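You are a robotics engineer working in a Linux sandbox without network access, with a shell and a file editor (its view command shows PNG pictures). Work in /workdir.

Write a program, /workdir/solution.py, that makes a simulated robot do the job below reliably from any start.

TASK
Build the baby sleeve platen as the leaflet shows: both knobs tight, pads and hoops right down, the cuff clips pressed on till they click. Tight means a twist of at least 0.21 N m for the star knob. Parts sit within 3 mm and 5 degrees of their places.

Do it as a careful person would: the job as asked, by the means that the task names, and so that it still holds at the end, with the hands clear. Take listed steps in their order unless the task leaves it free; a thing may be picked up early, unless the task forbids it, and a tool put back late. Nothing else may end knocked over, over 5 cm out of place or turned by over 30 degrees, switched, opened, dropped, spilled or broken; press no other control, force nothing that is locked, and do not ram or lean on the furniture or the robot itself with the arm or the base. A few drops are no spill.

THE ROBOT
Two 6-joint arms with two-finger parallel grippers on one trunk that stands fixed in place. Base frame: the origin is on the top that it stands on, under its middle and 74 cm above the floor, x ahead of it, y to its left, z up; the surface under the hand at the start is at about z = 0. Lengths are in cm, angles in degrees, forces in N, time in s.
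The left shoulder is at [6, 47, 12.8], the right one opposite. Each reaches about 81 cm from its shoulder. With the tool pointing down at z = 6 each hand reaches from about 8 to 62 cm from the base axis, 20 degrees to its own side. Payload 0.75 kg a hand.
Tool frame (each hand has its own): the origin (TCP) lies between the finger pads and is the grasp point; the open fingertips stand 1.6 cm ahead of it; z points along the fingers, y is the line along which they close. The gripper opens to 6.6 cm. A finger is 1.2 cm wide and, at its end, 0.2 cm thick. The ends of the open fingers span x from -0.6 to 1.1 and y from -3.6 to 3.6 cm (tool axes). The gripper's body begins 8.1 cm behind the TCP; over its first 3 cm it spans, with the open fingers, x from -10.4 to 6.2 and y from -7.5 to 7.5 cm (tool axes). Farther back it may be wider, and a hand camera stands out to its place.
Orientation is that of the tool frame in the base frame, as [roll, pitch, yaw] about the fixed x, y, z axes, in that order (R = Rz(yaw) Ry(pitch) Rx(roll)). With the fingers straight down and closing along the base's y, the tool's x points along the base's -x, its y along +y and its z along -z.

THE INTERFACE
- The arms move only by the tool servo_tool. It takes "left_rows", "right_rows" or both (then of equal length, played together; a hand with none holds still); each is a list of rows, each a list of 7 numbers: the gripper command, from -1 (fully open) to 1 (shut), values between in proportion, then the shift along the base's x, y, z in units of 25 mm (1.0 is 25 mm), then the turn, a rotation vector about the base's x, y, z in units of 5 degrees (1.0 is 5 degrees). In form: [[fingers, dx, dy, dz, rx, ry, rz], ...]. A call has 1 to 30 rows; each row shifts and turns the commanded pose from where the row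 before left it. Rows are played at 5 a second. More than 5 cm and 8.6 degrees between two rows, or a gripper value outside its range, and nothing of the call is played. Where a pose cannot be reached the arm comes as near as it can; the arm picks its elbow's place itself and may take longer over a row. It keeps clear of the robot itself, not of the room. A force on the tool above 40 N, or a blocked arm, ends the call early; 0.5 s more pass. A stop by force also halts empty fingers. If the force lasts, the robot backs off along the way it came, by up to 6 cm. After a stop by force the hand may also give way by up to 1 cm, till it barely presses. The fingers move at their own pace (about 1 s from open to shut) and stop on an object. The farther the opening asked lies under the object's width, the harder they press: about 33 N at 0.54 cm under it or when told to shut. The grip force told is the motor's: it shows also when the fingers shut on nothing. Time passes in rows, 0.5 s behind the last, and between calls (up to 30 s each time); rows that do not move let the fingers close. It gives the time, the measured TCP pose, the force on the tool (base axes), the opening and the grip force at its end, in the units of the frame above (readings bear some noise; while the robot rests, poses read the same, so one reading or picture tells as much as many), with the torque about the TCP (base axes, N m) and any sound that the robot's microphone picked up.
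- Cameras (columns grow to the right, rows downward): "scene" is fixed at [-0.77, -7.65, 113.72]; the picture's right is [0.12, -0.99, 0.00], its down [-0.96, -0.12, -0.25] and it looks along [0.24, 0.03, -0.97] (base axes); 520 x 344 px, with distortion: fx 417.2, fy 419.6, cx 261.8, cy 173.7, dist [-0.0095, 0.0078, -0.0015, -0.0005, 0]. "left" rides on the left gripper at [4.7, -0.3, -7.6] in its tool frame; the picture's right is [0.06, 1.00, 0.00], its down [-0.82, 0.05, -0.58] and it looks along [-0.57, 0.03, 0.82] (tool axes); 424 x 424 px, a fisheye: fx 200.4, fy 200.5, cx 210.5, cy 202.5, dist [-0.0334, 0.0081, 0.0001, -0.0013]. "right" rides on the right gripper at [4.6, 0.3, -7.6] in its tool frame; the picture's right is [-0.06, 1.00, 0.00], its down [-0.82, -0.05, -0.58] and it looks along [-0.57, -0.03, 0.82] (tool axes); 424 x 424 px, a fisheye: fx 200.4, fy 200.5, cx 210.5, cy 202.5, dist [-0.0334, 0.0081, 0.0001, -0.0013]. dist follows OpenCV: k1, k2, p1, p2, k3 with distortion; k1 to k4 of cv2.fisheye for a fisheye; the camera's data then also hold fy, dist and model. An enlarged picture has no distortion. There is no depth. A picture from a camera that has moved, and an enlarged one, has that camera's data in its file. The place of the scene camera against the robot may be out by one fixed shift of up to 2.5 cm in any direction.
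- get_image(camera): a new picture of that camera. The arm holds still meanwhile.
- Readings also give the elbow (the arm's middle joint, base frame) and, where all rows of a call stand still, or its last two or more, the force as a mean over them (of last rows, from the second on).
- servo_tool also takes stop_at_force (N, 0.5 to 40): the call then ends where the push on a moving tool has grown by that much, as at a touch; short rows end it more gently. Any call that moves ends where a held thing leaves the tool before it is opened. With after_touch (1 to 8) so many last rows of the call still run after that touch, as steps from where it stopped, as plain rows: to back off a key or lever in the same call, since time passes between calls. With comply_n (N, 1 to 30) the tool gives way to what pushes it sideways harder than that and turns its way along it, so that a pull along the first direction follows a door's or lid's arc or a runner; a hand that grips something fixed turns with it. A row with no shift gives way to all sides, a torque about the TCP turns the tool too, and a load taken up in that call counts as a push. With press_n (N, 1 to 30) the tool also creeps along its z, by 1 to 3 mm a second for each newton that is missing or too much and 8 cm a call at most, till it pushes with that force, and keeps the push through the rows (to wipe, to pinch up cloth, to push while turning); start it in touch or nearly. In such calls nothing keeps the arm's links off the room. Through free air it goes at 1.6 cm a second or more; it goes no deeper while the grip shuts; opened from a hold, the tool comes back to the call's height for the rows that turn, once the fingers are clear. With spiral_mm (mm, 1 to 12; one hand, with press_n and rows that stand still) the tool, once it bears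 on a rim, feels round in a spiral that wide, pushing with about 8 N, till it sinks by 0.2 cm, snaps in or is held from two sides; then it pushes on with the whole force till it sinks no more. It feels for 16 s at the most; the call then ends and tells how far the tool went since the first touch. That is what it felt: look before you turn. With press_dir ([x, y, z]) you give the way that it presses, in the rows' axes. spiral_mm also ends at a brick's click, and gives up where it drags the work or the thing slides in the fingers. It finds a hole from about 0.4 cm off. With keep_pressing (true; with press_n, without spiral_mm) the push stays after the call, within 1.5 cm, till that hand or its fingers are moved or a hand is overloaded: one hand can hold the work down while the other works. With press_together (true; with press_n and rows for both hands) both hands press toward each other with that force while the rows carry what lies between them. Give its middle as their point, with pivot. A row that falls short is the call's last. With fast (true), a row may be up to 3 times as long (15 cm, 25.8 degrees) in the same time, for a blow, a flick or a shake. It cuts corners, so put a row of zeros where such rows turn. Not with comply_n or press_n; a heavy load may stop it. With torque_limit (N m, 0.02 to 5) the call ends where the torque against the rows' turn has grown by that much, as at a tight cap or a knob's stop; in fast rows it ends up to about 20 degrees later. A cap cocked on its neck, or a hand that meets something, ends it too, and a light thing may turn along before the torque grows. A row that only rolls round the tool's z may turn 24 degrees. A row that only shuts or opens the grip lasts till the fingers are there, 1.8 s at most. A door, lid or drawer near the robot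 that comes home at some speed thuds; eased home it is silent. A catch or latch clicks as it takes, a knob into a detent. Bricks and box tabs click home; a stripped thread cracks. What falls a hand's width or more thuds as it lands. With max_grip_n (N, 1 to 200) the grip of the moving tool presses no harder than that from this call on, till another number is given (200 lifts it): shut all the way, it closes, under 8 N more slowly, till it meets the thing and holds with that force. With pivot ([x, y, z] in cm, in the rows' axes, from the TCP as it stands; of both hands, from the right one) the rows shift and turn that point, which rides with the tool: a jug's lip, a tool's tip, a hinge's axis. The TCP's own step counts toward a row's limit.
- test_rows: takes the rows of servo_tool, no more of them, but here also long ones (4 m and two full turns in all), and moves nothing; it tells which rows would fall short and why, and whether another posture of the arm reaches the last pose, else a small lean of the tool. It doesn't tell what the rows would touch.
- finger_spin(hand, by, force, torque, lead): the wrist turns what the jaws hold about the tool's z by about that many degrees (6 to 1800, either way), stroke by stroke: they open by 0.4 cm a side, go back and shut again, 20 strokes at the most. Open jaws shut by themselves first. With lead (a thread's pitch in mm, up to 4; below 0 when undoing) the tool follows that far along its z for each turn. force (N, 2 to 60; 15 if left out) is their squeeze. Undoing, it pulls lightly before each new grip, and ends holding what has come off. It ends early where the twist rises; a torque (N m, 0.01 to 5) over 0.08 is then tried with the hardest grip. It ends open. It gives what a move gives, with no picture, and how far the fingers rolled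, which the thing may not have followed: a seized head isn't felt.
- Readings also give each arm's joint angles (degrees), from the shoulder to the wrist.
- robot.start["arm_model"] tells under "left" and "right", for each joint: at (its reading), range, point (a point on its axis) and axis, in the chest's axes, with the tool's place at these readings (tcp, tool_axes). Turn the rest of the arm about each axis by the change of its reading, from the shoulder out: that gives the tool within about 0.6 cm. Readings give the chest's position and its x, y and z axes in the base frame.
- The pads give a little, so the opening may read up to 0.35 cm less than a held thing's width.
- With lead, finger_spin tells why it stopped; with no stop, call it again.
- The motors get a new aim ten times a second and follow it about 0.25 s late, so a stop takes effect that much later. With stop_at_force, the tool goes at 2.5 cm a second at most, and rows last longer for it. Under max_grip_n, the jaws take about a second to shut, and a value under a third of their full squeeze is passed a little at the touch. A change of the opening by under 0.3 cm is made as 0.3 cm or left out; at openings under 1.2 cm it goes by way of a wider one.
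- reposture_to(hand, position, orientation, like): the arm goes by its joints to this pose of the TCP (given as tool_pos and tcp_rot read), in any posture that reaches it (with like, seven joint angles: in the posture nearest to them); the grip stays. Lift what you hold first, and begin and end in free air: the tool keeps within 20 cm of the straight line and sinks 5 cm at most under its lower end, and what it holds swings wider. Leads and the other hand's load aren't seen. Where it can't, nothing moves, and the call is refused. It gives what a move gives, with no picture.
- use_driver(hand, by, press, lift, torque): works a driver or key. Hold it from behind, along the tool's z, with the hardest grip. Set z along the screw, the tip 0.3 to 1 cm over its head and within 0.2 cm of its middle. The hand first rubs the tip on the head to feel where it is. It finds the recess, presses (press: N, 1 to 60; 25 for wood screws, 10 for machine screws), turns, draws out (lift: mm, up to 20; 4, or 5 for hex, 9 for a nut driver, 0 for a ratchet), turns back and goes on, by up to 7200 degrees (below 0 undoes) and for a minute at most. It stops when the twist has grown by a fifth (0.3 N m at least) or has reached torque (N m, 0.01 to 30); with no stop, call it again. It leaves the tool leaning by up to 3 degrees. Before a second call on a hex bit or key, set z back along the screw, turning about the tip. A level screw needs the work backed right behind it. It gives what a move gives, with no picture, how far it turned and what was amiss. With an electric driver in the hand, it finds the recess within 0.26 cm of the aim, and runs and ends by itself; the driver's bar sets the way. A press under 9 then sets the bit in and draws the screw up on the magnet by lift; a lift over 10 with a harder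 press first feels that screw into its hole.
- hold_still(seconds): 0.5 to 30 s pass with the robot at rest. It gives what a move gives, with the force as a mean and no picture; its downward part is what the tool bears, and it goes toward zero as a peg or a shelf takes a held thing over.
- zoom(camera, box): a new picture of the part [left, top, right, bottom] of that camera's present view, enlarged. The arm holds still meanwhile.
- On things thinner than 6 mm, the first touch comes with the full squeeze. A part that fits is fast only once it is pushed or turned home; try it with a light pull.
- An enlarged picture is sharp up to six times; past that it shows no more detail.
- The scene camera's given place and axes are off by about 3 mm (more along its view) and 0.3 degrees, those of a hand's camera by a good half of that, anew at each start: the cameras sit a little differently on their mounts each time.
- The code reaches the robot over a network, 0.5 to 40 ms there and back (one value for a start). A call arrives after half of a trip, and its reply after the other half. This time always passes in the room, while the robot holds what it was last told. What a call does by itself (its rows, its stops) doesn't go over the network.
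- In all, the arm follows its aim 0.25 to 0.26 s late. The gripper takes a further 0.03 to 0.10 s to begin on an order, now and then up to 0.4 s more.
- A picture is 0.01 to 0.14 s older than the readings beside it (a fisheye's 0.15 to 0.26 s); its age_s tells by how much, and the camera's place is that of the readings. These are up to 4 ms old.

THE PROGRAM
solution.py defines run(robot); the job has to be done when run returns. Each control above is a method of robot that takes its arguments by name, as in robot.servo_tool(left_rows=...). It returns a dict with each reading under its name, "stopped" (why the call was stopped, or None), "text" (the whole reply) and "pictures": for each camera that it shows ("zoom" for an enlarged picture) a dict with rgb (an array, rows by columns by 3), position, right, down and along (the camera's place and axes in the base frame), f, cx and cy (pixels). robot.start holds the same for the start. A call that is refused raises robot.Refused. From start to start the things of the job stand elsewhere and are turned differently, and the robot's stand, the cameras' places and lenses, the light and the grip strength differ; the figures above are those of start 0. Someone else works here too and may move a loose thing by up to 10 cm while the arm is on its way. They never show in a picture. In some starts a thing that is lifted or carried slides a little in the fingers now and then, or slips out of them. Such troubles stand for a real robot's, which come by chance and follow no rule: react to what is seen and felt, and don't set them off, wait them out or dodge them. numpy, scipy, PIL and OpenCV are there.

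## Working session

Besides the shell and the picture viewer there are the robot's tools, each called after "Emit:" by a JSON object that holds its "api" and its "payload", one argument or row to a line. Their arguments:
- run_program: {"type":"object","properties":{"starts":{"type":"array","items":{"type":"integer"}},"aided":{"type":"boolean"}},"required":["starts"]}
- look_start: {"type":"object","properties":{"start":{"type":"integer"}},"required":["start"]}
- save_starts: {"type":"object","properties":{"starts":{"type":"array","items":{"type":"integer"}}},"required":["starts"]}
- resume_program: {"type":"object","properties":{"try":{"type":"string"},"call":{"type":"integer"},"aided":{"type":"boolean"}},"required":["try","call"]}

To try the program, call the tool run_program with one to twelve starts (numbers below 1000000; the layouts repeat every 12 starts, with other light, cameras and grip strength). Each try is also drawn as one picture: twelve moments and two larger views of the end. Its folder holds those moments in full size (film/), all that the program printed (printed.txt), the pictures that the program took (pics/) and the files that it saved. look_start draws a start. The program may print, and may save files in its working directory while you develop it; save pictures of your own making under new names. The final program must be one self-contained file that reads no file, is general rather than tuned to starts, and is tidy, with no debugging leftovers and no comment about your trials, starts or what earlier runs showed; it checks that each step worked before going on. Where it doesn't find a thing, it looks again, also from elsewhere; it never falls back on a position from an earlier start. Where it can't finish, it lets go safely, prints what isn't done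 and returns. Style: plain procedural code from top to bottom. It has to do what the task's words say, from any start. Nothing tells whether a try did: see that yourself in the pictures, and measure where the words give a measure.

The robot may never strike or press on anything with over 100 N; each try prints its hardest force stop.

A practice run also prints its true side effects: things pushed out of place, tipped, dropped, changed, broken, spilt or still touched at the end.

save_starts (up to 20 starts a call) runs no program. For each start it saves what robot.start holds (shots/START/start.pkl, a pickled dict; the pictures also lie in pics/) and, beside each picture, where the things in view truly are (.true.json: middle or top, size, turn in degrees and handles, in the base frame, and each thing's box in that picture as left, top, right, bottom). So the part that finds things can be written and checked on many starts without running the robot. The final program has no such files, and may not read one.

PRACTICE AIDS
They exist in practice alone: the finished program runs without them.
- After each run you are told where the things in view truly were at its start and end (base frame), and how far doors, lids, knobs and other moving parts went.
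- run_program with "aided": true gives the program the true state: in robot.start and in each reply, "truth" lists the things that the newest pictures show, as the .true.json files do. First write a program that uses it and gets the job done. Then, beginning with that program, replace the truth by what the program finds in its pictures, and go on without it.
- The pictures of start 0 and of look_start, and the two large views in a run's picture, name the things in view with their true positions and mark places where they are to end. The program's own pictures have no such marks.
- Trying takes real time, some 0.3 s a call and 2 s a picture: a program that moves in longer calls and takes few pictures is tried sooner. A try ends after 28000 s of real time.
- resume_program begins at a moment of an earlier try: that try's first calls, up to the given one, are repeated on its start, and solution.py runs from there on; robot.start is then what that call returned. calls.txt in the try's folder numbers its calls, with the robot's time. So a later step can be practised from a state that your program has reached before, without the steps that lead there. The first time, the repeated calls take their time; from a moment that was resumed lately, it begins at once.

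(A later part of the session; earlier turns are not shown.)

```bash
cd /workdir && cat src/30_arm.py src/40_world.py
```

```text
# ---------------------------------------------------------------- arm kinematics
# Joints here are: swing, shoulder, elbow, forearm roll, wrist bend, tool roll.

HANDS = ('left', 'right')
SLACK = np.array([0.25, 0.55, 0.3, 0, 0, 0])     # half the play that friction gives a joint
STIFFNESS = np.array([122, 440, 380, 90, 150, 25.0])      # of the joints, N cm per degree
INWARD, OUTWARD = 75.6, 50.0                              # how far an arm may swing
TOOL_AXES = np.array([[0.0, 0, 1], [0, 1, 0], [-1, 0, 0]])

now = {}        # the newest readings
arms = {}       # for each hand: its dimensions, commanded joints, grip and load


class Trouble(Exception):
    """A step did not work; the caller may look again and retry."""


def set_up_arm(hand):
    model = now['arm_model'][hand]
    points = np.array(model['point'] + [model['tcp']]) + now['chest position']
    upper = points[3] - points[1]
    outward = np.cross(model['axis'][1], UP)
    side = np.sign(points[1, 1])
    limits = np.array(model['range'])[[0, 1, 3, 4, 5, 6]] + [4.0, -4.0]
    limits[0] = sorted([-INWARD * side, OUTWARD * side])
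    limits[2, 0], limits[3], limits[4, 0] = 25, [-80, 80], 8
    arms[hand] = dict(shoulder=points[1], upper=size(upper), fore=size(points[5] - points[3]),
                      tool=size(points[7] - points[5]), side=side, limits=limits, grip=-1.0, load=None, busy=False,
                      bend=np.degrees(np.arctan2(upper @ outward, upper[2])) - model['at'][1])
    arms[hand].update({'aim': joints(hand), 'calibrated': False, 'fingers found': False, 'lens': now['pictures'][hand],
                       'camera': inv(read_pose(hand)) @ camera_pose(now['pictures'][hand])})


def about(axis, degrees):
    """Rotation matrices about the x, y or z axis (0, 1, 2) for an array of angles."""
    a = np.radians(degrees)
    i, j = (axis + 1) % 3, (axis + 2) % 3
    R = np.zeros(np.shape(a) + (3, 3))
    R[..., axis, axis] = 1
    R[..., i, i] = R[..., j, j] = np.cos(a)
    R[..., j, i], R[..., i, j] = np.sin(a), -np.sin(a)
    return R


def links(hand, q):
    """Elbow, wrist and tool pose at the joints q (or at an array of them)."""
    arm, q = arms[hand], np.asarray(q, float)
    swing = about(2, q[..., 0])
    elbow = arm['shoulder'] + arm['upper'] * (swing @ about(1, q[..., 1] + arm['bend']))[..., 2]
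    fore = swing @ about(1, q[..., 1] + q[..., 2] - 90)
    wrist = elbow + arm['fore'] * fore[..., 0]
    T = np.zeros(q.shape[:-1] + (4, 4))
    T[..., :3, :3] = fore @ about(0, q[..., 3]) @ about(1, q[..., 4]) @ about(0, q[..., 5]) @ TOOL_AXES
    T[..., :3, 3] = wrist + arm['tool'] * T[..., :3, 2]
    T[..., 3, 3] = 1
    return elbow, wrist, T


def forward(hand, q):
    return links(hand, q)[2]


def backward(hand, T):
    """Joints for a tool pose (or an array of them); out of reach, the elbow comes out straight."""
    arm = arms[hand]
    wrist = T[..., :3, 3] - arm['tool'] * T[..., :3, 2] - arm['shoulder']
    swing = np.degrees(np.arctan2(wrist[..., 1], wrist[..., 0]))
    out, far = np.hypot(wrist[..., 0], wrist[..., 1]), np.linalg.norm(wrist, axis=-1)
    cosine = (far ** 2 - arm['upper'] ** 2 - arm['fore'] ** 2) / (2 * arm['upper'] * arm['fore'])
    fold = np.arccos(np.clip(cosine, -1, 1))
    lead = np.arctan2(arm['fore'] * np.sin(fold), arm['upper'] + arm['fore'] * np.cos(fold))
    shoulder = np.degrees(np.arctan2(out, wrist[..., 2]) - lead) - arm['bend']
    elbow = np.degrees(fold) + arm['bend']
    fore = about(2, swing) @ about(1, shoulder + elbow - 90)
    W = np.swapaxes(fore, -1, -2) @ T[..., :3, :3] @ TOOL_AXES.T
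    hand_joints = np.degrees([np.arctan2(W[..., 1, 0], -W[..., 2, 0]), np.arccos(np.clip(W[..., 0, 0], -1, 1)),
                              np.arctan2(W[..., 0, 1], W[..., 0, 2])])
    return np.stack([swing, shoulder, elbow, *hand_joints], -1)


def leeway(hand, q):
    """Degrees left to the nearest joint limit; negative beyond one or out of reach."""
    limits = arms[hand]['limits']
    return np.minimum(q - limits[:, 0], limits[:, 1] - q).min(-1)


def read_pose(hand):
    roll, pitch, yaw = now[hand + '_tcp_rot']
    return pose(*now[hand + '_tool_pos'], yaw, pitch, roll)


def joints(hand):
    return backward(hand, read_pose(hand))


# ---------------------------------------------------------------- where the arms truly are
# Each arm's errors: its shift against the scene camera (3), the offsets of its joints (6)
# and their sag (4).  A Kalman filter learns them from what the hand cameras see, along
# with how far the platen has been pushed (x, y, yaw).

DOUBT = np.array([0.3, 0.3, 0.4, 1.2, 1.5, 1.5, 2.0, 2.0, 2.0, 0.5, 0.5, 0.5, 0.5])
DRIFT = np.array([0.02, 0.02, 0.02, 0.04, 0.06, 0.06, 0.1, 0.1, 0.1, 0, 0, 0, 0])
belief = {}


def forget_errors():
    shared = np.diag(np.r_[1.5, 1.5, np.zeros(len(DOUBT) - 2)] ** 2)
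    doubt = np.kron(np.eye(2), np.diag(DOUBT ** 2)) + np.kron(np.ones((2, 2)), shared)
    belief.update(errors=np.zeros((2, len(DOUBT))), doubt=np.pad(doubt, (0, 3)))


def unsettle(reach):
    """Note that the platen may have been pushed by about so many cm."""
    belief['doubt'][-3:, -3:] += np.diag([reach, reach, 4 * reach]) ** 2


def joint_errors(hand, q, errors):
    elbow, wrist, T = links(hand, q)
    swing = about(2, q[..., 0])
    out, across, tool = swing[..., 0], swing[..., 1], T[..., :3, 2]
    loads = [np.sum((wrist - arms[hand]['shoulder']) * out, -1) / 15 - 2.7, np.sum((wrist - elbow) * out, -1) / 8 - 3,
             np.sum(tool * across, -1) * 2, np.sum(tool * out, -1) * 2]
    total = np.zeros_like(q) + errors[3:9]
    total[..., 1:5] += np.stack(loads, -1) * errors[9:]
    return total


def where(hand, q, change=0.0):
    """True elbow, wrist and tool pose when the joints read q."""
    errors = belief['errors'][HANDS.index(hand)] + change
    elbow, wrist, T = links(hand, q + joint_errors(hand, q, errors))
    T[..., :3, 3] += errors[:3]
    return elbow + errors[:3], wrist + errors[:3], T


def tool(hand):
    return where(hand, joints(hand))[2]


def solve(hand, T):
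    """What the joints must read for the tool to be truly at T."""
    errors = belief['errors'][HANDS.index(hand)]
    true = backward(hand, pose(*-errors[:3]) @ T)
    return true - joint_errors(hand, true - joint_errors(hand, true, errors), errors)


def learn(hand, seen, known, noise, is_platen):
    """Update the errors from a body seen at one pose and known to be at another.

    Gives the step by which the platen seems to have been pushed, or None if the sight isn't credible."""
    q, index, n = joints(hand), HANDS.index(hand), len(DOUBT)
    in_tool = inv(tool(hand)) @ seen
    slope = np.zeros((6, 2, n))
    slope[:, index] = np.array([gap(seen, where(hand, q, e)[2] @ in_tool) for e in 0.01 * np.eye(n)]).T / 0.01
    level = np.eye(6)[:, [0, 1, 5]]
    slope = np.c_[slope.reshape(6, -1), -level * is_platen]
    drift = np.diag(np.r_[np.kron(np.eye(2)[index], DRIFT ** 2), 0, 0, 0])
    doubt = belief['doubt'] + drift / 2
    miss, weight = gap(seen, known), np.linalg.inv(slope @ doubt @ slope.T + noise)
    print('    surprise', round(miss @ weight @ miss, 1))  # dev
    if miss @ weight @ miss > 36:
        belief['doubt'] = doubt + 6 * drift
        unsettle(0.3 * is_platen)
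        return None
    gain = doubt @ slope.T @ weight
    step = gain @ miss
    belief.update(errors=belief['errors'] + step[:-3].reshape(2, n), doubt=doubt - gain @ slope @ doubt)
    return level @ step[-3:]


# ---------------------------------------------------------------- moving

def play(robot, hand, path, rest=1, **options):
    """Command the joints along the path, then rest so many rows.  Tells why it stopped."""
    arm = arms[hand]
    poses = forward(hand, np.vstack([arm['aim'], *path]))
    rows = [[arm['grip'], *(gap(a, b) / [2.5, 2.5, 2.5, 5, 5, 5]).tolist()] for a, b in zip(poses, poses[1:])]
    rows += [[arm['grip']] + [0.0] * 6] * rest
    fell_short = False
    for first in range(0, len(rows), 30):
        now.update(robot.servo_tool(**{hand + '_rows': rows[first:first + 30]}, **options))
        remarks(hand)  # dev
        if now['stopped']:
            arm['aim'] = joints(hand)
            return now['stopped']
        fell_short |= 'out of reach' in now['text']
    if len(path):
        arm['aim'] = joints(hand) if fell_short else np.array(path[-1])
    return None


def paced(hand, waypoints, stride):
    """Joint steps through the waypoints that move the tool by at most stride cm, eased at both ends."""
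    dense = np.vstack([waypoints[0]] + [np.linspace(a, b, 13)[1:] for a, b in zip(waypoints, waypoints[1:])])
    poses = forward(hand, dense)
    steps = np.array([gap(a, b) for a, b in zip(poses, poses[1:])])
    effort = np.maximum(np.linalg.norm(steps[:, :3], axis=1) / stride, np.linalg.norm(steps[:, 3:], axis=1) / 7.5)
    done = np.r_[0, np.cumsum(effort + 1e-9)]
    n = int(np.ceil(done[-1] + (1.5 if done[-1] > 0.5 else 0)))
    speed = np.minimum(np.minimum(np.arange(n) + 1, n - np.arange(n)) / 2.5, 1)
    marks = np.cumsum(speed) / speed.sum() * done[-1]
    return np.stack([np.interp(marks, done, joint) for joint in dense.T], 1)


def push(hand):
    return now[hand + '_wrist_force'][2]


def bearing(hand, q, force):
    """How far beyond q the joints must be commanded for the fingertips to push with this force."""
    tips = forward(hand, q + np.vstack([np.zeros(6), 0.01 * np.eye(6)]))[:, :3] @ [0, 0, TIP, 1]
    return np.degrees((tips[1:] - tips[0]) / 0.01) @ force / STIFFNESS


def drive(robot, hand, waypoints, stride=4.0, touch=np.inf, force=(0, 0, 0), wobble=0.0, **options):
    """Take the joints through the waypoints, with the play taken up in the way they go.

    The fingertips push with the force at the end, and swing wobble cm to all sides on the way.
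    While the upward force stays under touch, what is left between command and reading
    is friction and sag, and is noted so."""
    arm, start = arms[hand], joints(hand)
    aims = [arm['aim']]
    for a, b in zip([start, *waypoints], waypoints):
        lag = np.sign(b - a) * SLACK * (np.abs(b - a) > 0.05)
        aims.append(b + lag + bearing(hand, b, force))
    path = paced(hand, aims, stride)
    rows = np.arange(len(path))
    swing = np.degrees(wobble / arm['tool']) * np.sin(0.8 * rows) * ramp(rows[::-1], 0, 3)
    path[:, 3:5] += swing[:, None] * np.c_[np.cos(0.21 * rows), np.sin(0.21 * rows)]
    stopped = play(robot, hand, path, **options)
    if push(hand) < touch and not stopped and not any(force):
        q = joints(hand)
        went = np.abs(q - start) > 0.12
        noted = q + np.where(went, lag, arm['aim'] - q).clip(-SLACK, SLACK)
        trust = np.where((SLACK > 0) | (np.abs(q - start).max() > 3), 1.0, 0.5)
        arm['aim'] = arm['aim'] + trust * (noted - arm['aim'])
    return stopped


def shift(robot, hand, T, stride=2.0, **options):
    """Take the tool to T in a straight line."""
    start = tool(hand)
    step = gap(start, T)
    n = int(max(size(step[:3]) / 2.5, size(step[3:]) / 15)) + 1
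    path = solve(hand, np.array([moved(start, step * (k + 1) / n) for k in range(n)]))
    if leeway(hand, path).min() < -3:
        raise Trouble('out of reach')
    return drive(robot, hand, list(path), stride, **options)


def trimmed(hand, T, point):
    """Joints that put a point riding with the tool in its place, without the two stickiest joints moving."""
    q, used = solve(hand, T), [1, 3, 4, 5]
    q[[0, 2]] = joints(hand)[[0, 2]]
    for _ in range(2):
        poses = where(hand, q + np.vstack([np.zeros(6), 0.01 * np.eye(6)[used]]))[2]
        miss = np.array([np.r_[apply(T, point) - apply(S, point), gap(S, T)[5]] for S in poses])
        q[used] += np.linalg.lstsq((miss[0] - miss[1:]).T / 0.01, miss[0], rcond=0.02)[0]
    return q


def steer(robot, hand, T, point=(0, 0, 0), within=0.07):
    """Take the tool to T in free air, and correct it till the point is within so many cm, sideways."""
    goal = solve(hand, T)
    for _ in range(3):
        if np.abs(joints(hand) - goal)[[0, 2]].max() > 0.3:
            shift(robot, hand, T, rest=0)
    for _ in range(3):
        miss = apply(T, point) - apply(tool(hand), point)
        if size(miss * [1, 1, 0.5]) > within or abs(gap(tool(hand), T)[5]) > 0.4:
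            drive(robot, hand, [trimmed(hand, T, point)], rest=0)
    print('    steered', (apply(tool(hand), point) - apply(T, point)).round(2), gap(T, tool(hand))[3:].round(1))  # dev


def roll(robot, hand, angle, step, **options):
    """Turn the tool about its own axis, so many degrees a row."""
    n = int(abs(angle) / step) + 1
    return play(robot, hand, arms[hand]['aim'] + np.outer(np.arange(1, n + 1) / n, [0, 0, 0, 0, 0, angle]), **options)


def set_fingers(robot, hand, opening):
    arms[hand]['grip'] = float(np.clip(1 - 2 * opening / OPEN, -1, 1))
    play(robot, hand, [], rest=2)
    return now[hand + '_grip_width']


# ---------------------------------------------------------------- the room
# A part is a dict: its kind, its pose (None while it is lost), and once it is built in,
# its seat, which is its pose on the base, its sway there, whether it is fast (screwed tight or clicked on),
# and whether it has been seen to be home.

parts = []
NO_SOLIDS = np.zeros((0, 6, 4))
scene = {}          # the scene camera's place and the error of its height; the table's sides
SWAY = 1.3          # how far a part can turn on its pins
FOOT = 11.2, 7.0    # radius and height of the room round its foot that an arm refuses to enter
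OVERHANG = 3.5      # how far the arms may go beyond the table's sides


def the(kind):
    return next(part for part in parts if part['kind'] == kind)


def carried(part):
    return any(arms[hand]['load'] is part for hand in HANDS)


def resting(*but):
    """The parts whose places are known and that are not in a hand."""
    return [part for part in parts if part['pose'] is not None and not carried(part) and all(part is not p for p in but)]


def in_platen(part):
    return part['kind'] == 'base' or part['seat'] is not None


def perched(part):
    """Whether a loose part lies on something instead of on the table."""
    return part['seat'] is None and not np.allclose(laid(part['kind'], part['pose']), part['pose'], atol=0.01)


def carrier(part):
    """The part that this one moves with: its bed, or else itself."""
    return support_of(part['kind'], part['seat']) if part['seat'] is not None and RULES[part['kind']]['on'] == 'bed' else part


def seat_pose(kind, seat):
    support = support_of(kind, seat)
    return support['pose'] @ (seat if support['seat'] is None else inv(support['seat']) @ seat)


def move_platen(T):
    """Note the base's pose, and with it that of all that is built in."""
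    the('base')['pose'] = T
    for part in (part for kind in ORDER for part in built(kind)):
        pivot = RULES[part['kind']]['keys'].mean(0)
        part['pose'] = None if T is None else seat_pose(part['kind'], part['seat']) @ pose(*pivot, part['sway']) @ pose(*-pivot)


def group_of(some, origin):
    return [(part['kind'], inv(origin) @ part['pose']) for part in some]


def bodies_of(some, origin):
    """Parts as bodies for a fit, one for each part; those that are built in can sway about their guides."""
    bodies = []
    for part in some:
        sway = np.zeros(6)
        if part['seat'] is not None:
            pivot = apply(part['pose'], RULES[part['kind']]['keys'].mean(0))
            sway = SWAY / 2 * np.r_[np.radians(np.cross(UP, origin[:3, 3] - pivot)), UP]
        bodies.append((group_of([p for p in some if carrier(p) is part], origin), np.outer(sway, sway)))
    return bodies


def solids_of(some, T=np.eye(4)):
    return np.concatenate([NO_SOLIDS, *[placed(SHAPES[part['kind']]['solids'], T @ part['pose']) for part in some]])


def beam(a, b, half):
    along = unit(b - a)
    across = unit(np.cross(along, [0.01, 0.02, 1]))
    T = pose(*a)
    T[:3, :3] = np.c_[along, across, np.cross(along, across)]
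    return placed(block(-half, size(b - a) + half, -half, half, -half, half), T)


def octagon(centre, radius, height):
    side = 0.42 * radius
    return [placed(block(-radius, radius, -side, side, -2, height), pose(*centre, 0, yaw)) for yaw in (0, 45, 90, 135)]


def trunk_solids():
    """The pole with its head, and the two plinths that the arms turn on."""
    origin = pose(*belief['errors'][:, :2].mean(0))
    solids = [block(-3.8, 3.8, -3.8, 3.8, 0, 7), beam(np.array([0, 0, 5.0]), np.array([-19, 0, 56.0]), 2.5),
              block(-24, -6, -9, 9, 55, 77), *octagon((0, 0), 5, 1)]
    for hand in HANDS:
        solids += octagon(arms[hand]['shoulder'][:2], 10.5, 2) + octagon(arms[hand]['shoulder'][:2], 7, 17)
    return placed(np.array(solids), origin)


def arm_solids(hand, q):
    """Upper arm, forearm, and the gripper with its fingers."""
    elbow, wrist, T = where(hand, q)
    return np.array([beam(arms[hand]['shoulder'] + [0, 0, 4], elbow, 4.5), beam(elbow, wrist, 4.0),
                     placed(block(-12.5, 6.5, -4, 4, -20, -7), T), placed(block(-3, 3, -8, 8, -12, -4), T),
                     placed(block(-2, 2.5, -5.5, 5.5, -4, 2), T)])


def other(hand):
    return HANDS[1 - HANDS.index(hand)]


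def obstacles(hand, *but):
    return np.concatenate([solids_of(resting(*but)), trunk_solids(), arm_solids(other(hand), joints(other(hand)))])


@functools.lru_cache(maxsize=200)
def gripper_balls(opening):
    """Balls that cover the gripper, as rows of place (tool frame) and radius."""
    balls = []
    for side, back in itertools.product((1, -1), (0, 0.8, 1.7, 2.7, 4, 5.5, 7.2)):
        for outer in (1, -1) if back else (1,):
            ends = [finger_corner(side, across, outer, back, opening) for across in (1, -1)]
            balls += [[*point, 0.06 * back] for point in np.linspace(*ends, 3 if back > 1 else 2)]
    for box in ((-2.5, 2.5, -7.5, 7.5, -11, -7.6), (5.9, 5.9, -1.2, 1.2, -9.6, -7.4), (-10.7, -5, -2.5, 2.5, -10.3, -10.3),
                (-12.2, -12.2, -2.5, 2.5, -13.4, -13.4), (-8.7, 3, -2.5, 2.5, -16, -16)):
        balls += [[*point, 0.6] for point in lattice(box, 5.1)]
    return np.array(balls)


def inside_sides(points):
    """How far points lie inside the nearer side of the table."""
    return np.minimum(points[..., 1] - scene['sides'][0], scene['sides'][1] - points[..., 1])


def clearance(hand, q, solids, balls, table=True):
    """For each row of joints, how far the balls on the tool and the arm stay from the solids and the room's limits."""
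    elbow, wrist, T = where(hand, q)
    on_tool = np.einsum('nij,pj->npi', T[:, :3, :3], balls[:, :3]) + T[:, None, :3, 3]
    upper = about(2, q[:, 0]) @ about(1, q[:, 1])
    on_arm = np.stack([elbow + share * (wrist - elbow) for share in np.linspace(0, 1, 5)]
                      + [elbow + upper @ (-6, side, 0) for side in (3, -3)], 1)
    points, radii = np.concatenate([on_tool, on_arm], 1), np.r_[balls[:, 3], np.full(5, 4.5), 2.0, 2.0]
    foot = arms[hand]['shoulder'][:2] + belief['errors'][HANDS.index(hand), :2]
    off_foot = np.maximum(np.linalg.norm(points[..., :2] - foot, axis=2) - FOOT[0], points[..., 2] - FOOT[1])
    room = np.min([distances(points, solids), inside_sides(points) + OVERHANG, off_foot], 0)
    if table:
        room = np.minimum(room, points[..., 2])
    return (room - radii).min(1)


def tool_balls(hand):
    """The gripper as it is now, with what it holds."""
    balls, load = gripper_balls(round(now[hand + '_grip_width'], 1)), arms[hand]['load']
    if load is None:
        return balls
    hull = apply(load['grip'], SHAPES[load['kind']]['hull'])
    return np.vstack([balls, np.c_[hull, np.zeros(len(hull))]])


# ---------------------------------------------------------------- routes

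TUCKED = np.array([0, -20.0, 100, 0, 100, 0])
STANCES = (TUCKED, np.array([0, -5.0, 75, 0, 110, 0]), np.array([0, -5.0, 105, 0, 80, 0]))


def detours(hand, a, b):
    """Ways from the joints a to the joints b, as lists of waypoints."""
    def lifted(q, height):
        return solve(hand, raised(where(hand, q)[2], height))

    def drawn_in(q, stance, roll):
        return np.r_[q[0], stance[1:5], roll[5]]
    yield [b]
    for height in (4, 9, 16):
        yield [lifted(a, height), b]
        yield [lifted(b, height), b]
        yield [lifted(a, height), lifted(b, height), b]
    for stance, height in itertools.product(STANCES, (0, 8)):
        for first, second in ((a, b), (a, a), (b, b)):
            yield [lifted(a, height), drawn_in(a, stance, first), drawn_in(b, stance, second), lifted(b, height), b]


def travel(robot, hand, goal):
    """Take the arm to these joints, clear of everything that is known."""
    start, solids, balls = joints(hand), obstacles(hand), tool_balls(hand)
    wanted = min(2.5, clearance(hand, np.array([start, goal]), solids, balls).min() - 0.3)
    best, most = None, -np.inf
    for way in detours(hand, start, goal):
        if leeway(hand, np.array(way)).min() < min(0, leeway(hand, np.array([start, goal])).min()) - 0.5:
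            continue
        room = clearance(hand, paced(hand, [start, *way], 2.5), solids, balls).min()
        if room > most:
            best, most = way, room
        if room >= wanted:
            break
    print('  travel', hand, goal.round(), 'ways', best and len(best), 'room', round(most, 1), round(wanted, 1))  # dev
    if most < min(0.5, wanted):
        raise Trouble('no clear way')
    stopped = drive(robot, hand, best)
    if stopped:
        raise Trouble(stopped)


def park(robot, hand):
    if np.abs(joints(hand) - TUCKED).max() > 8:
        travel(robot, hand, TUCKED)
```

```bash
cd /workdir && cat src/50_look.py
```

```text
# ---------------------------------------------------------------- looking with a hand's camera

gains = {}                              # white balance of each camera
TILE = 120                              # side of an enlarged part of a hand's picture
SLIPS = ((0, 0, 0), (0, 0, 8), (0, 0, -8), (1, 0, 0), (-1, 0, 0), (0, 0.6, 0), (0, 0, 18), (0, 0, -18))     # x, z, pitch
FLAT = spread(1, 1, 0.25, 0.8, 0.8, 10)  # how a part on the table may differ from a first guess


def take(robot, camera, box=None):
    if box is None:
        now.update(robot.get_image(camera=camera))
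    else:
        now.update(robot.zoom(camera=camera, box=[int(round(edge)) for edge in box]))
    pic = now['pictures'][camera if box is None else 'zoom']
    if camera not in gains and table_colour(pic['rgb']) is not None:
        gains[camera] = white_gains(pic['rgb'])
    return balanced(pic, gains.get(camera, 1.0))


def camera_pose(pic):
    T = pose(*pic['position'])
    T[:3, :3] = Rotation.from_matrix(np.c_[pic['right'], pic['down'], pic['along']]).as_matrix()
    return T


def carried_over(pic, T):
    """The picture as it would have been taken with everything moved by T."""
    right, down, along, position = (T @ camera_pose(pic))[:3].T
    return dict(pic, right=right, down=down, along=along, position=position, robot=placed(pic['robot'], T))


def stamp(hand, pics, T):
    """Give a hand's pictures the place that its camera has with the tool at T, and the robot's solids."""
    fingers = np.array([finger_solid(side, now[hand + '_grip_width']) for side in (1, -1)])
    solids = np.concatenate([placed(fingers, T, 0.06), trunk_solids(), arm_solids(other(hand), joints(other(hand)))])
    right, down, along, position = (T @ arms[hand]['camera'])[:3].T
    for pic in pics:
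        pic.update(right=right, down=down, along=along, position=position, robot=solids)


def photograph(robot, hand, points=()):
    """The hand's picture, and enlarged ones round these points, once the arm is at rest."""
    now.update(robot.hold_still(seconds=0.5))
    pics, centres = [take(robot, hand)], []
    stamp(hand, pics, tool(hand))
    middle_pixel = np.array([pics[0]['cx'], pics[0]['cy']])
    for point in points:
        out = project(pics[0], np.array(point)) - middle_pixel
        centre = middle_pixel + out * min(1, 140 / size(out))
        if size(out) < 200 and all(np.abs(centre - c).max() > 0.35 * TILE for c in centres):
            centres.append(centre)
            pics.append(take(robot, hand, [*centre - TILE / 2, *centre + TILE / 2]))
    stamp(hand, pics, tool(hand))
    return pics


def find_fingers(robot, hand):
    """Correct the camera's place on the gripper by where it sees the open fingers."""
    set_fingers(robot, hand, OPEN)
    T = tool(hand)
    pics = photograph(robot, hand, apply(T, [(0.4, 3.5, 1), (0.4, -3.5, 1)]))
    for pic in pics:
        pic['robot'] = NO_SOLIDS
    seen, _, share, count = fit_pose(pics, [('fingers', pose())], T, spread(0.2, 0.2, 0.25, 0.01, 0.01, 0.01, axes=T),
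                                     NO_SOLIDS, (0.7, 0.4, 0.2, 0.1, 0.06))
    print('  fingers', hand, (inv(T) @ seen)[:3, 3].round(2), round(share, 2), count)  # dev
    if share > 0.6:
        arms[hand]['camera'] = inv(seen) @ T @ arms[hand]['camera']
    return share > 0.6


def load_solids(hand, T):
    load = arms[hand]['load']
    return NO_SOLIDS if load is None else placed(SHAPES[load['kind']]['solids'], T @ load['grip'], 0.12)


def recognise(hand, pics, some, origin, guess):
    """Fit known parts in the hand's picture as one group, and learn the arm's errors from them.

    Gives the pose of their origin in the tool frame, or None."""
    T, is_platen, bodies = tool(hand), any(map(in_platen, some)), bodies_of(some, origin)
    blockers = np.concatenate([load_solids(hand, T), solids_of(resting(*some), guess)])
    fits = [fit_bodies(pics[:1], bodies, guess @ origin, spread(0.7, 0.7, 0.7, 2, 2, 2), blockers, reaches)
            for reaches in ((0.7, 0.35, 0.15), (1.6, 1.2, 0.6, 0.3, 0.15))]
    seen, doubt, share, count, steps = fits[fits[1][3] > 1.1 * fits[0][3]]
    print('  orient', 'platen' if is_platen else 'loose', gap(seen, origin).round(2), round(share, 2), count, 'sd', np.sqrt(np.diag(doubt)).round(2), [round(p['sway'] + s[5], 1) for p, s in zip(some, steps) if p['kind'] == 'bed' and is_platen])  # dev
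    record('orient', hand, pics[:1], [(b[0], moved(seen, s)) for b, s in zip(bodies, steps)], blockers)  # dev
    if share < 0.5 or count < 40:
        return None
    pushed = learn(hand, seen, origin, 2 * doubt + spread(0.12, 0.12, 0.1, 0.3, 0.3, 0.35), is_platen)
    if pushed is None:
        return None
    for part, step in zip(some, steps):
        part['sway'] = float(np.clip(part['sway'] + step[5], -SWAY, SWAY))
    move_platen(moved(the('base')['pose'], pushed))
    stamp(hand, pics, tool(hand))
    return inv(T) @ seen


def orient(hand, pics, guess=np.eye(4)):
    """A view: a hand's pictures, and the motions that take the known poses to where they show things:
    one for the platen (None if it isn't made out), and one for the loose parts."""
    base = recognise(hand, pics, list(filter(in_platen, resting())), the('base')['pose'], guess)
    origin = pose(*apply(tool(hand), (0, 0, 3))[:2])
    near = [part for part in resting() if not in_platen(part) and part['kind'] != 'leaflet'
            and size(part['pose'][:2, 3] - origin[:2, 3]) < 22 + tool(hand)[2, 3] / 2]
    seen = recognise(hand, pics, near, origin, np.eye(4))
    return dict(pics=pics, platen=None if base is None else tool(hand) @ base @ inv(the('base')['pose']),
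                left_over=np.eye(4) if seen is None else tool(hand) @ seen @ inv(origin))


def look(robot, hand, points=()):
    return orient(hand, photograph(robot, hand, points))


def turned_round(pics, T, blockers):
    """Whether a riser that is taken to be at T shows its holes at the other end."""
    evidence = 0
    for x in np.outer((1, -1), RULES['riser']['keys'][:, 0]).ravel():
        points = apply(T, np.c_[np.vstack([ring(x, 0, 0.18, 8), ring(x, 0, 0.75, 8)]), np.full(16, RISER)])
        for pic in pics[::-1]:
            uv = project(pic, points)
            if in_view(pic, uv).all() and not hidden(pic['position'], points, np.concatenate([pic['robot'], blockers])).any():
                hole, top = np.split(sample(pic['img'], uv[None])[0], 2)
                contrast = np.linalg.norm(hole - top.mean(0), axis=1).mean() / (size(top.mean(0)) + 10)
                evidence += np.sign(x) * (min(contrast, 0.4) - 0.15)
                break
    return evidence < -0.1


def fit_part(pics, kind, expected, doubt, blockers):
    """A part's pose near the expected one, and the share of its edges that agree."""
    starts = [expected @ pose(yaw=yaw) for yaw in ((0, 24, -24) if kind == 'knob' else (0,))]
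    T, _, share, count = max((fit_pose(pics, [(kind, pose())], S, doubt, blockers, (0.9, 0.5, 0.25, 0.12, 0.07)) for S in starts),
                             key=lambda fit: fit[2])
    print('  measure', kind, gap(expected, T).round(2), round(share, 2), count)  # dev
    return min(alike(kind, T), key=lambda S: size(gap(S, expected)[3:])), share * (count >= 25)


def measure(hand, view, part):
    """Where a part is in the view, or None if it is not about where it was."""
    kind, pics, left_over = part['kind'], view['pics'], view['left_over']
    if (in_platen(part) or perched(part)) and view['platen'] is not None:
        left_over = view['platen']
    blockers = np.concatenate([solids_of(resting(part), left_over), load_solids(hand, tool(hand))])
    doubt = spread(0.3, 0.3, 0.2, 1.5, 1.5, 10) if part['seat'] is not None or perched(part) else FLAT
    T, share = fit_part(pics, kind, left_over @ part['pose'], doubt, blockers)
    record('measure', hand, pics, [([(kind, pose())], T)], blockers)  # dev
    if kind == 'clip': print('  cover', round(coverage(pics, kind, T, blockers), 2))  # dev
    if share < 0.55 or (kind == 'clip' and part['seat'] is None and coverage(pics, kind, T, blockers) < 0.82):
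        return None
    if not in_platen(part):
        part['pose'] = settled(kind, inv(left_over) @ T)
        if kind == 'riser' and turned_round(pics, T, blockers):
            part['pose'] = part['pose'] @ pose(yaw=180)
            raise Trouble('the riser lies the other way round')
    return T


def measure_load(hand, pics):
    """Note how the part lies between the fingers.  Tells whether it could be made out.

    It is taken to lie about as it was gripped, unless a slipped pose suits the pictures better."""
    load, T = arms[hand]['load'], tool(hand)
    squashed = np.diag([1, (now[hand + '_grip_width'] + 0.11) / 3 if load['kind'] == 'pad' else 1, 1, 1])
    shapes = [(load['kind'], load['gripped'] @ squashed)]
    best = fit_pose(pics, shapes, T, spread(0.1, 0.06, 0.1, 1, 1, 1, axes=T), NO_SOLIDS, (0.15, 0.08, 0.05))
    slipped = False
    for k, (x, z, pitch) in enumerate(SLIPS):
        if best[2] > (0.75 if k else 0.9):
            break
        fit = fit_pose(pics, shapes, T @ pose(x, 0, z, pitch=pitch), spread(0.4, 0.1, 0.4, 1.5, 5, 1.5, axes=T), NO_SOLIDS,
                       (0.6, 0.3, 0.15, 0.08, 0.05))
        if fit[2] > best[2] + 0.04:
            best, slipped = fit, True
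    seen, doubt, share, count = best
    print('  load', load['kind'], gap(np.eye(4), inv(T) @ seen).round(2), round(share, 2), count, slipped * 'SLIPPED')  # dev
    record('load', hand, pics, [(shapes, seen)], tool=T)  # dev
    if share < 0.45 or count < 25:
        return False
    load['grip'] = inv(T) @ seen @ load['gripped']
    if slipped:
        load['gripped'] = load['grip']
    return True


def find_again(view, part):
    """Search the view for a loose part that is not where it was.  It counts as lost if it isn't there.

    Gives its pose in the view if it lies much as it did."""
    kind, left_over, before = part['kind'], view['left_over'], part['pose']
    centre = apply(before, middle(kind))[:2]
    found = find(view['pics'], kind, centre - 14, centre + 14, solids_of(resting(part), left_over), 1, FLAT)
    part['pose'] = laid(kind, inv(left_over) @ found[0]) if found else None
    for T in alike(kind, part['pose']) if found else ():
        if size(gap(before, T)[:3]) < 2.5 and size(gap(before, T)[3:]) < 12:
            part['pose'] = T
            return left_over @ T
    return None


def vantage(hand, target, height, yaws):
    """Clear joints from which the hand's camera looks at the target, with the tool at the first yaw that does."""
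    poses = np.array([pose(*target[:2], height, yaw) @ pose(back, pitch=pitch, roll=180)
                      for yaw in yaws for back, pitch in ((6, 0), (6, 20), (0, 0), (12, 20), (0, -20))])
    q = solve(hand, poses)
    good = (leeway(hand, q) > 3) & (clearance(hand, q, obstacles(hand), tool_balls(hand)) > 4)
    return q[good.argmax()] if good.any() else None


def calibrate(robot, hand):
    """Learn an arm's errors from looks at the base and the parts round it, with the tool turned different ways."""
    base, side, looks = the('base'), arms[hand]['side'], 0
    for turned, out, height in ((0, 0, 20), (90, 0, 14), (-90, 8, 14), (0, 22, 14)):
        yaws = side * (60 + turned + np.array([0, 25, -25, 50, -50]))
        q = vantage(hand, base['pose'][:3, 3] + [2, side * out, 0], height, yaws)
        if q is None:
            continue
        travel(robot, hand, q)
        pics, guess = photograph(robot, hand), np.eye(4)
        if looks < 2:
            centre = base['pose'][:2, 3]
            found = find(pics, 'base', centre - 16, centre + 16, NO_SOLIDS, 1, spread(2, 2, 2, 5, 5, 10))
            guess = found[0] @ inv(base['pose']) if found else guess
        looks += orient(hand, pics, guess)['platen'] is not None
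    if looks < 2:
        raise Trouble("the %s hand's camera can't make out the base" % hand)
    arms[hand]['calibrated'] = True


# ---------------------------------------------------------------- searching the table

TABLE = np.array([[-12, -62], [68, 62]])
SCENE_TILE = np.array([150, 100])


def missing():
    return [part for part in parts if part['pose'] is None]


def find_missing(pics, left_over=np.eye(4), low=TABLE[0], high=TABLE[1]):
    for kind in dict.fromkeys(part['kind'] for part in missing()):
        lost = [part for part in missing() if part['kind'] == kind]
        bounds = (np.maximum(low, (35, -35)), np.minimum(high, (68, 35))) if kind == 'leaflet' else (low, high)
        if (bounds[1] - bounds[0]).min() > 10:
            for part, T in zip(lost, find(pics, kind, *bounds, solids_of(resting(), left_over), len(lost), FLAT)):
                part['pose'] = laid(kind, inv(left_over) @ T)
                unsettle(0.1 * (kind == 'base'))


def find_sides(pic):
    """Widen the table's known sides to where the scene camera's picture shows its top."""
    view, points = top_view([pic], (0, -74), (70, 74), 0)
    across = points[0, (likeness(np.nan_to_num(view), 'teal') > 0.5).mean(0) > 0.15, 1]
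    scene['sides'] = [across.min(initial=scene['sides'][0]), across.max(initial=scene['sides'][1])]


def scene_pictures(robot):
    """The scene camera's picture, and enlarged ones that cover the table."""
    pics = [take(robot, 'scene')]
    find_sides(pics[0])
    pixels = project(pics[0], lattice((*TABLE[:, 0], *TABLE[:, 1], 0, 0), 6))
    low, high = np.maximum(pixels.min(0), 0), np.minimum(pixels.max(0), pics[0]['rgb'].shape[1::-1])
    counts = np.ceil((high - low - 10) / (SCENE_TILE - 10)).astype(int)
    for corner in itertools.product(*map(np.linspace, low, high - SCENE_TILE, counts)):
        if ((pixels > corner) & (pixels < corner + SCENE_TILE)).all(1).sum() > 3:
            pics.append(take(robot, 'scene', [*corner, *corner + SCENE_TILE]))
    solids = np.concatenate([trunk_solids(), *[arm_solids(hand, joints(hand)) for hand in HANDS]])
    for pic in pics:
        pic['robot'] = solids
    if scene['lift'] is None:
        found = find(pics, 'base', *TABLE, NO_SOLIDS, 1, spread(1, 1, 1.5, 0.3, 0.3, 10))
        scene['lift'] = found[0][2, 3] if found else None
    for pic in pics:
        pic['position'] = pic['position'] - [0, 0, scene['lift'] or 0]
    return pics


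def stand_aside(robot, eye, spots, wanted):
    """Put each arm where it hides least of the wanted spots from the eye.  Tells which stay hidden."""
    covered = np.zeros(len(spots), bool)
    for hand in HANDS:
        q = np.array([stance + [arms[hand]['side'] * swing, 0, 0, 0, 0, 0] for stance in STANCES[:2] for swing in (0, 15, -30, -60)])
        q = q[clearance(hand, q, obstacles(hand), tool_balls(hand)) > 1]
        shadows = [hidden(eye, spots, arm_solids(hand, stance)) for stance in q]
        best = np.argmin([wanted[mask].sum() for mask in shadows])
        travel(robot, hand, q[best])
        covered |= shadows[best]
    return covered


def search(robot):
    """Find the missing parts: with the scene camera, the arms standing in different ways; then with the hands."""
    spots = lattice((0, 58, -52, 52, 0, 0), 4)
    wanted = np.ones(len(spots))
    for _ in range(3):
        if not missing():
            return
        covered = stand_aside(robot, scene['eye'], spots, wanted)
        wanted[~covered] *= 0.1
        pics = scene_pictures(robot)
        if scene['lift'] is not None:
            find_missing(pics)
        record('scene', 'scene', pics[:1], [([(p['kind'], p['pose']) for p in resting()], pose())])  # dev
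    for hand, (x, y) in itertools.product(HANDS, ((18, 22), (40, 35), (38, 8), (18, 2), (24, 45))):
        if not missing() or the('base')['pose'] is None:
            return
        make_ready(robot, hand)
        target = np.array([x, y * arms[hand]['side']])
        q = vantage(hand, target, 22, (0, 45, -45, 90, -90, 135, -135))
        if q is not None:
            travel(robot, hand, q)
            view = look(robot, hand)
            find_missing(view['pics'], view['left_over'], target - 25, target + 25)


def make_ready(robot, hand):
    """Give this hand the table, and see that its errors are known."""
    park(robot, other(hand))
    for _ in range(2):
        if not arms[hand]['fingers found']:
            arms[hand]['fingers found'] = find_fingers(robot, hand)
        if not arms[hand]['calibrated']:
            calibrate(robot, hand)
```

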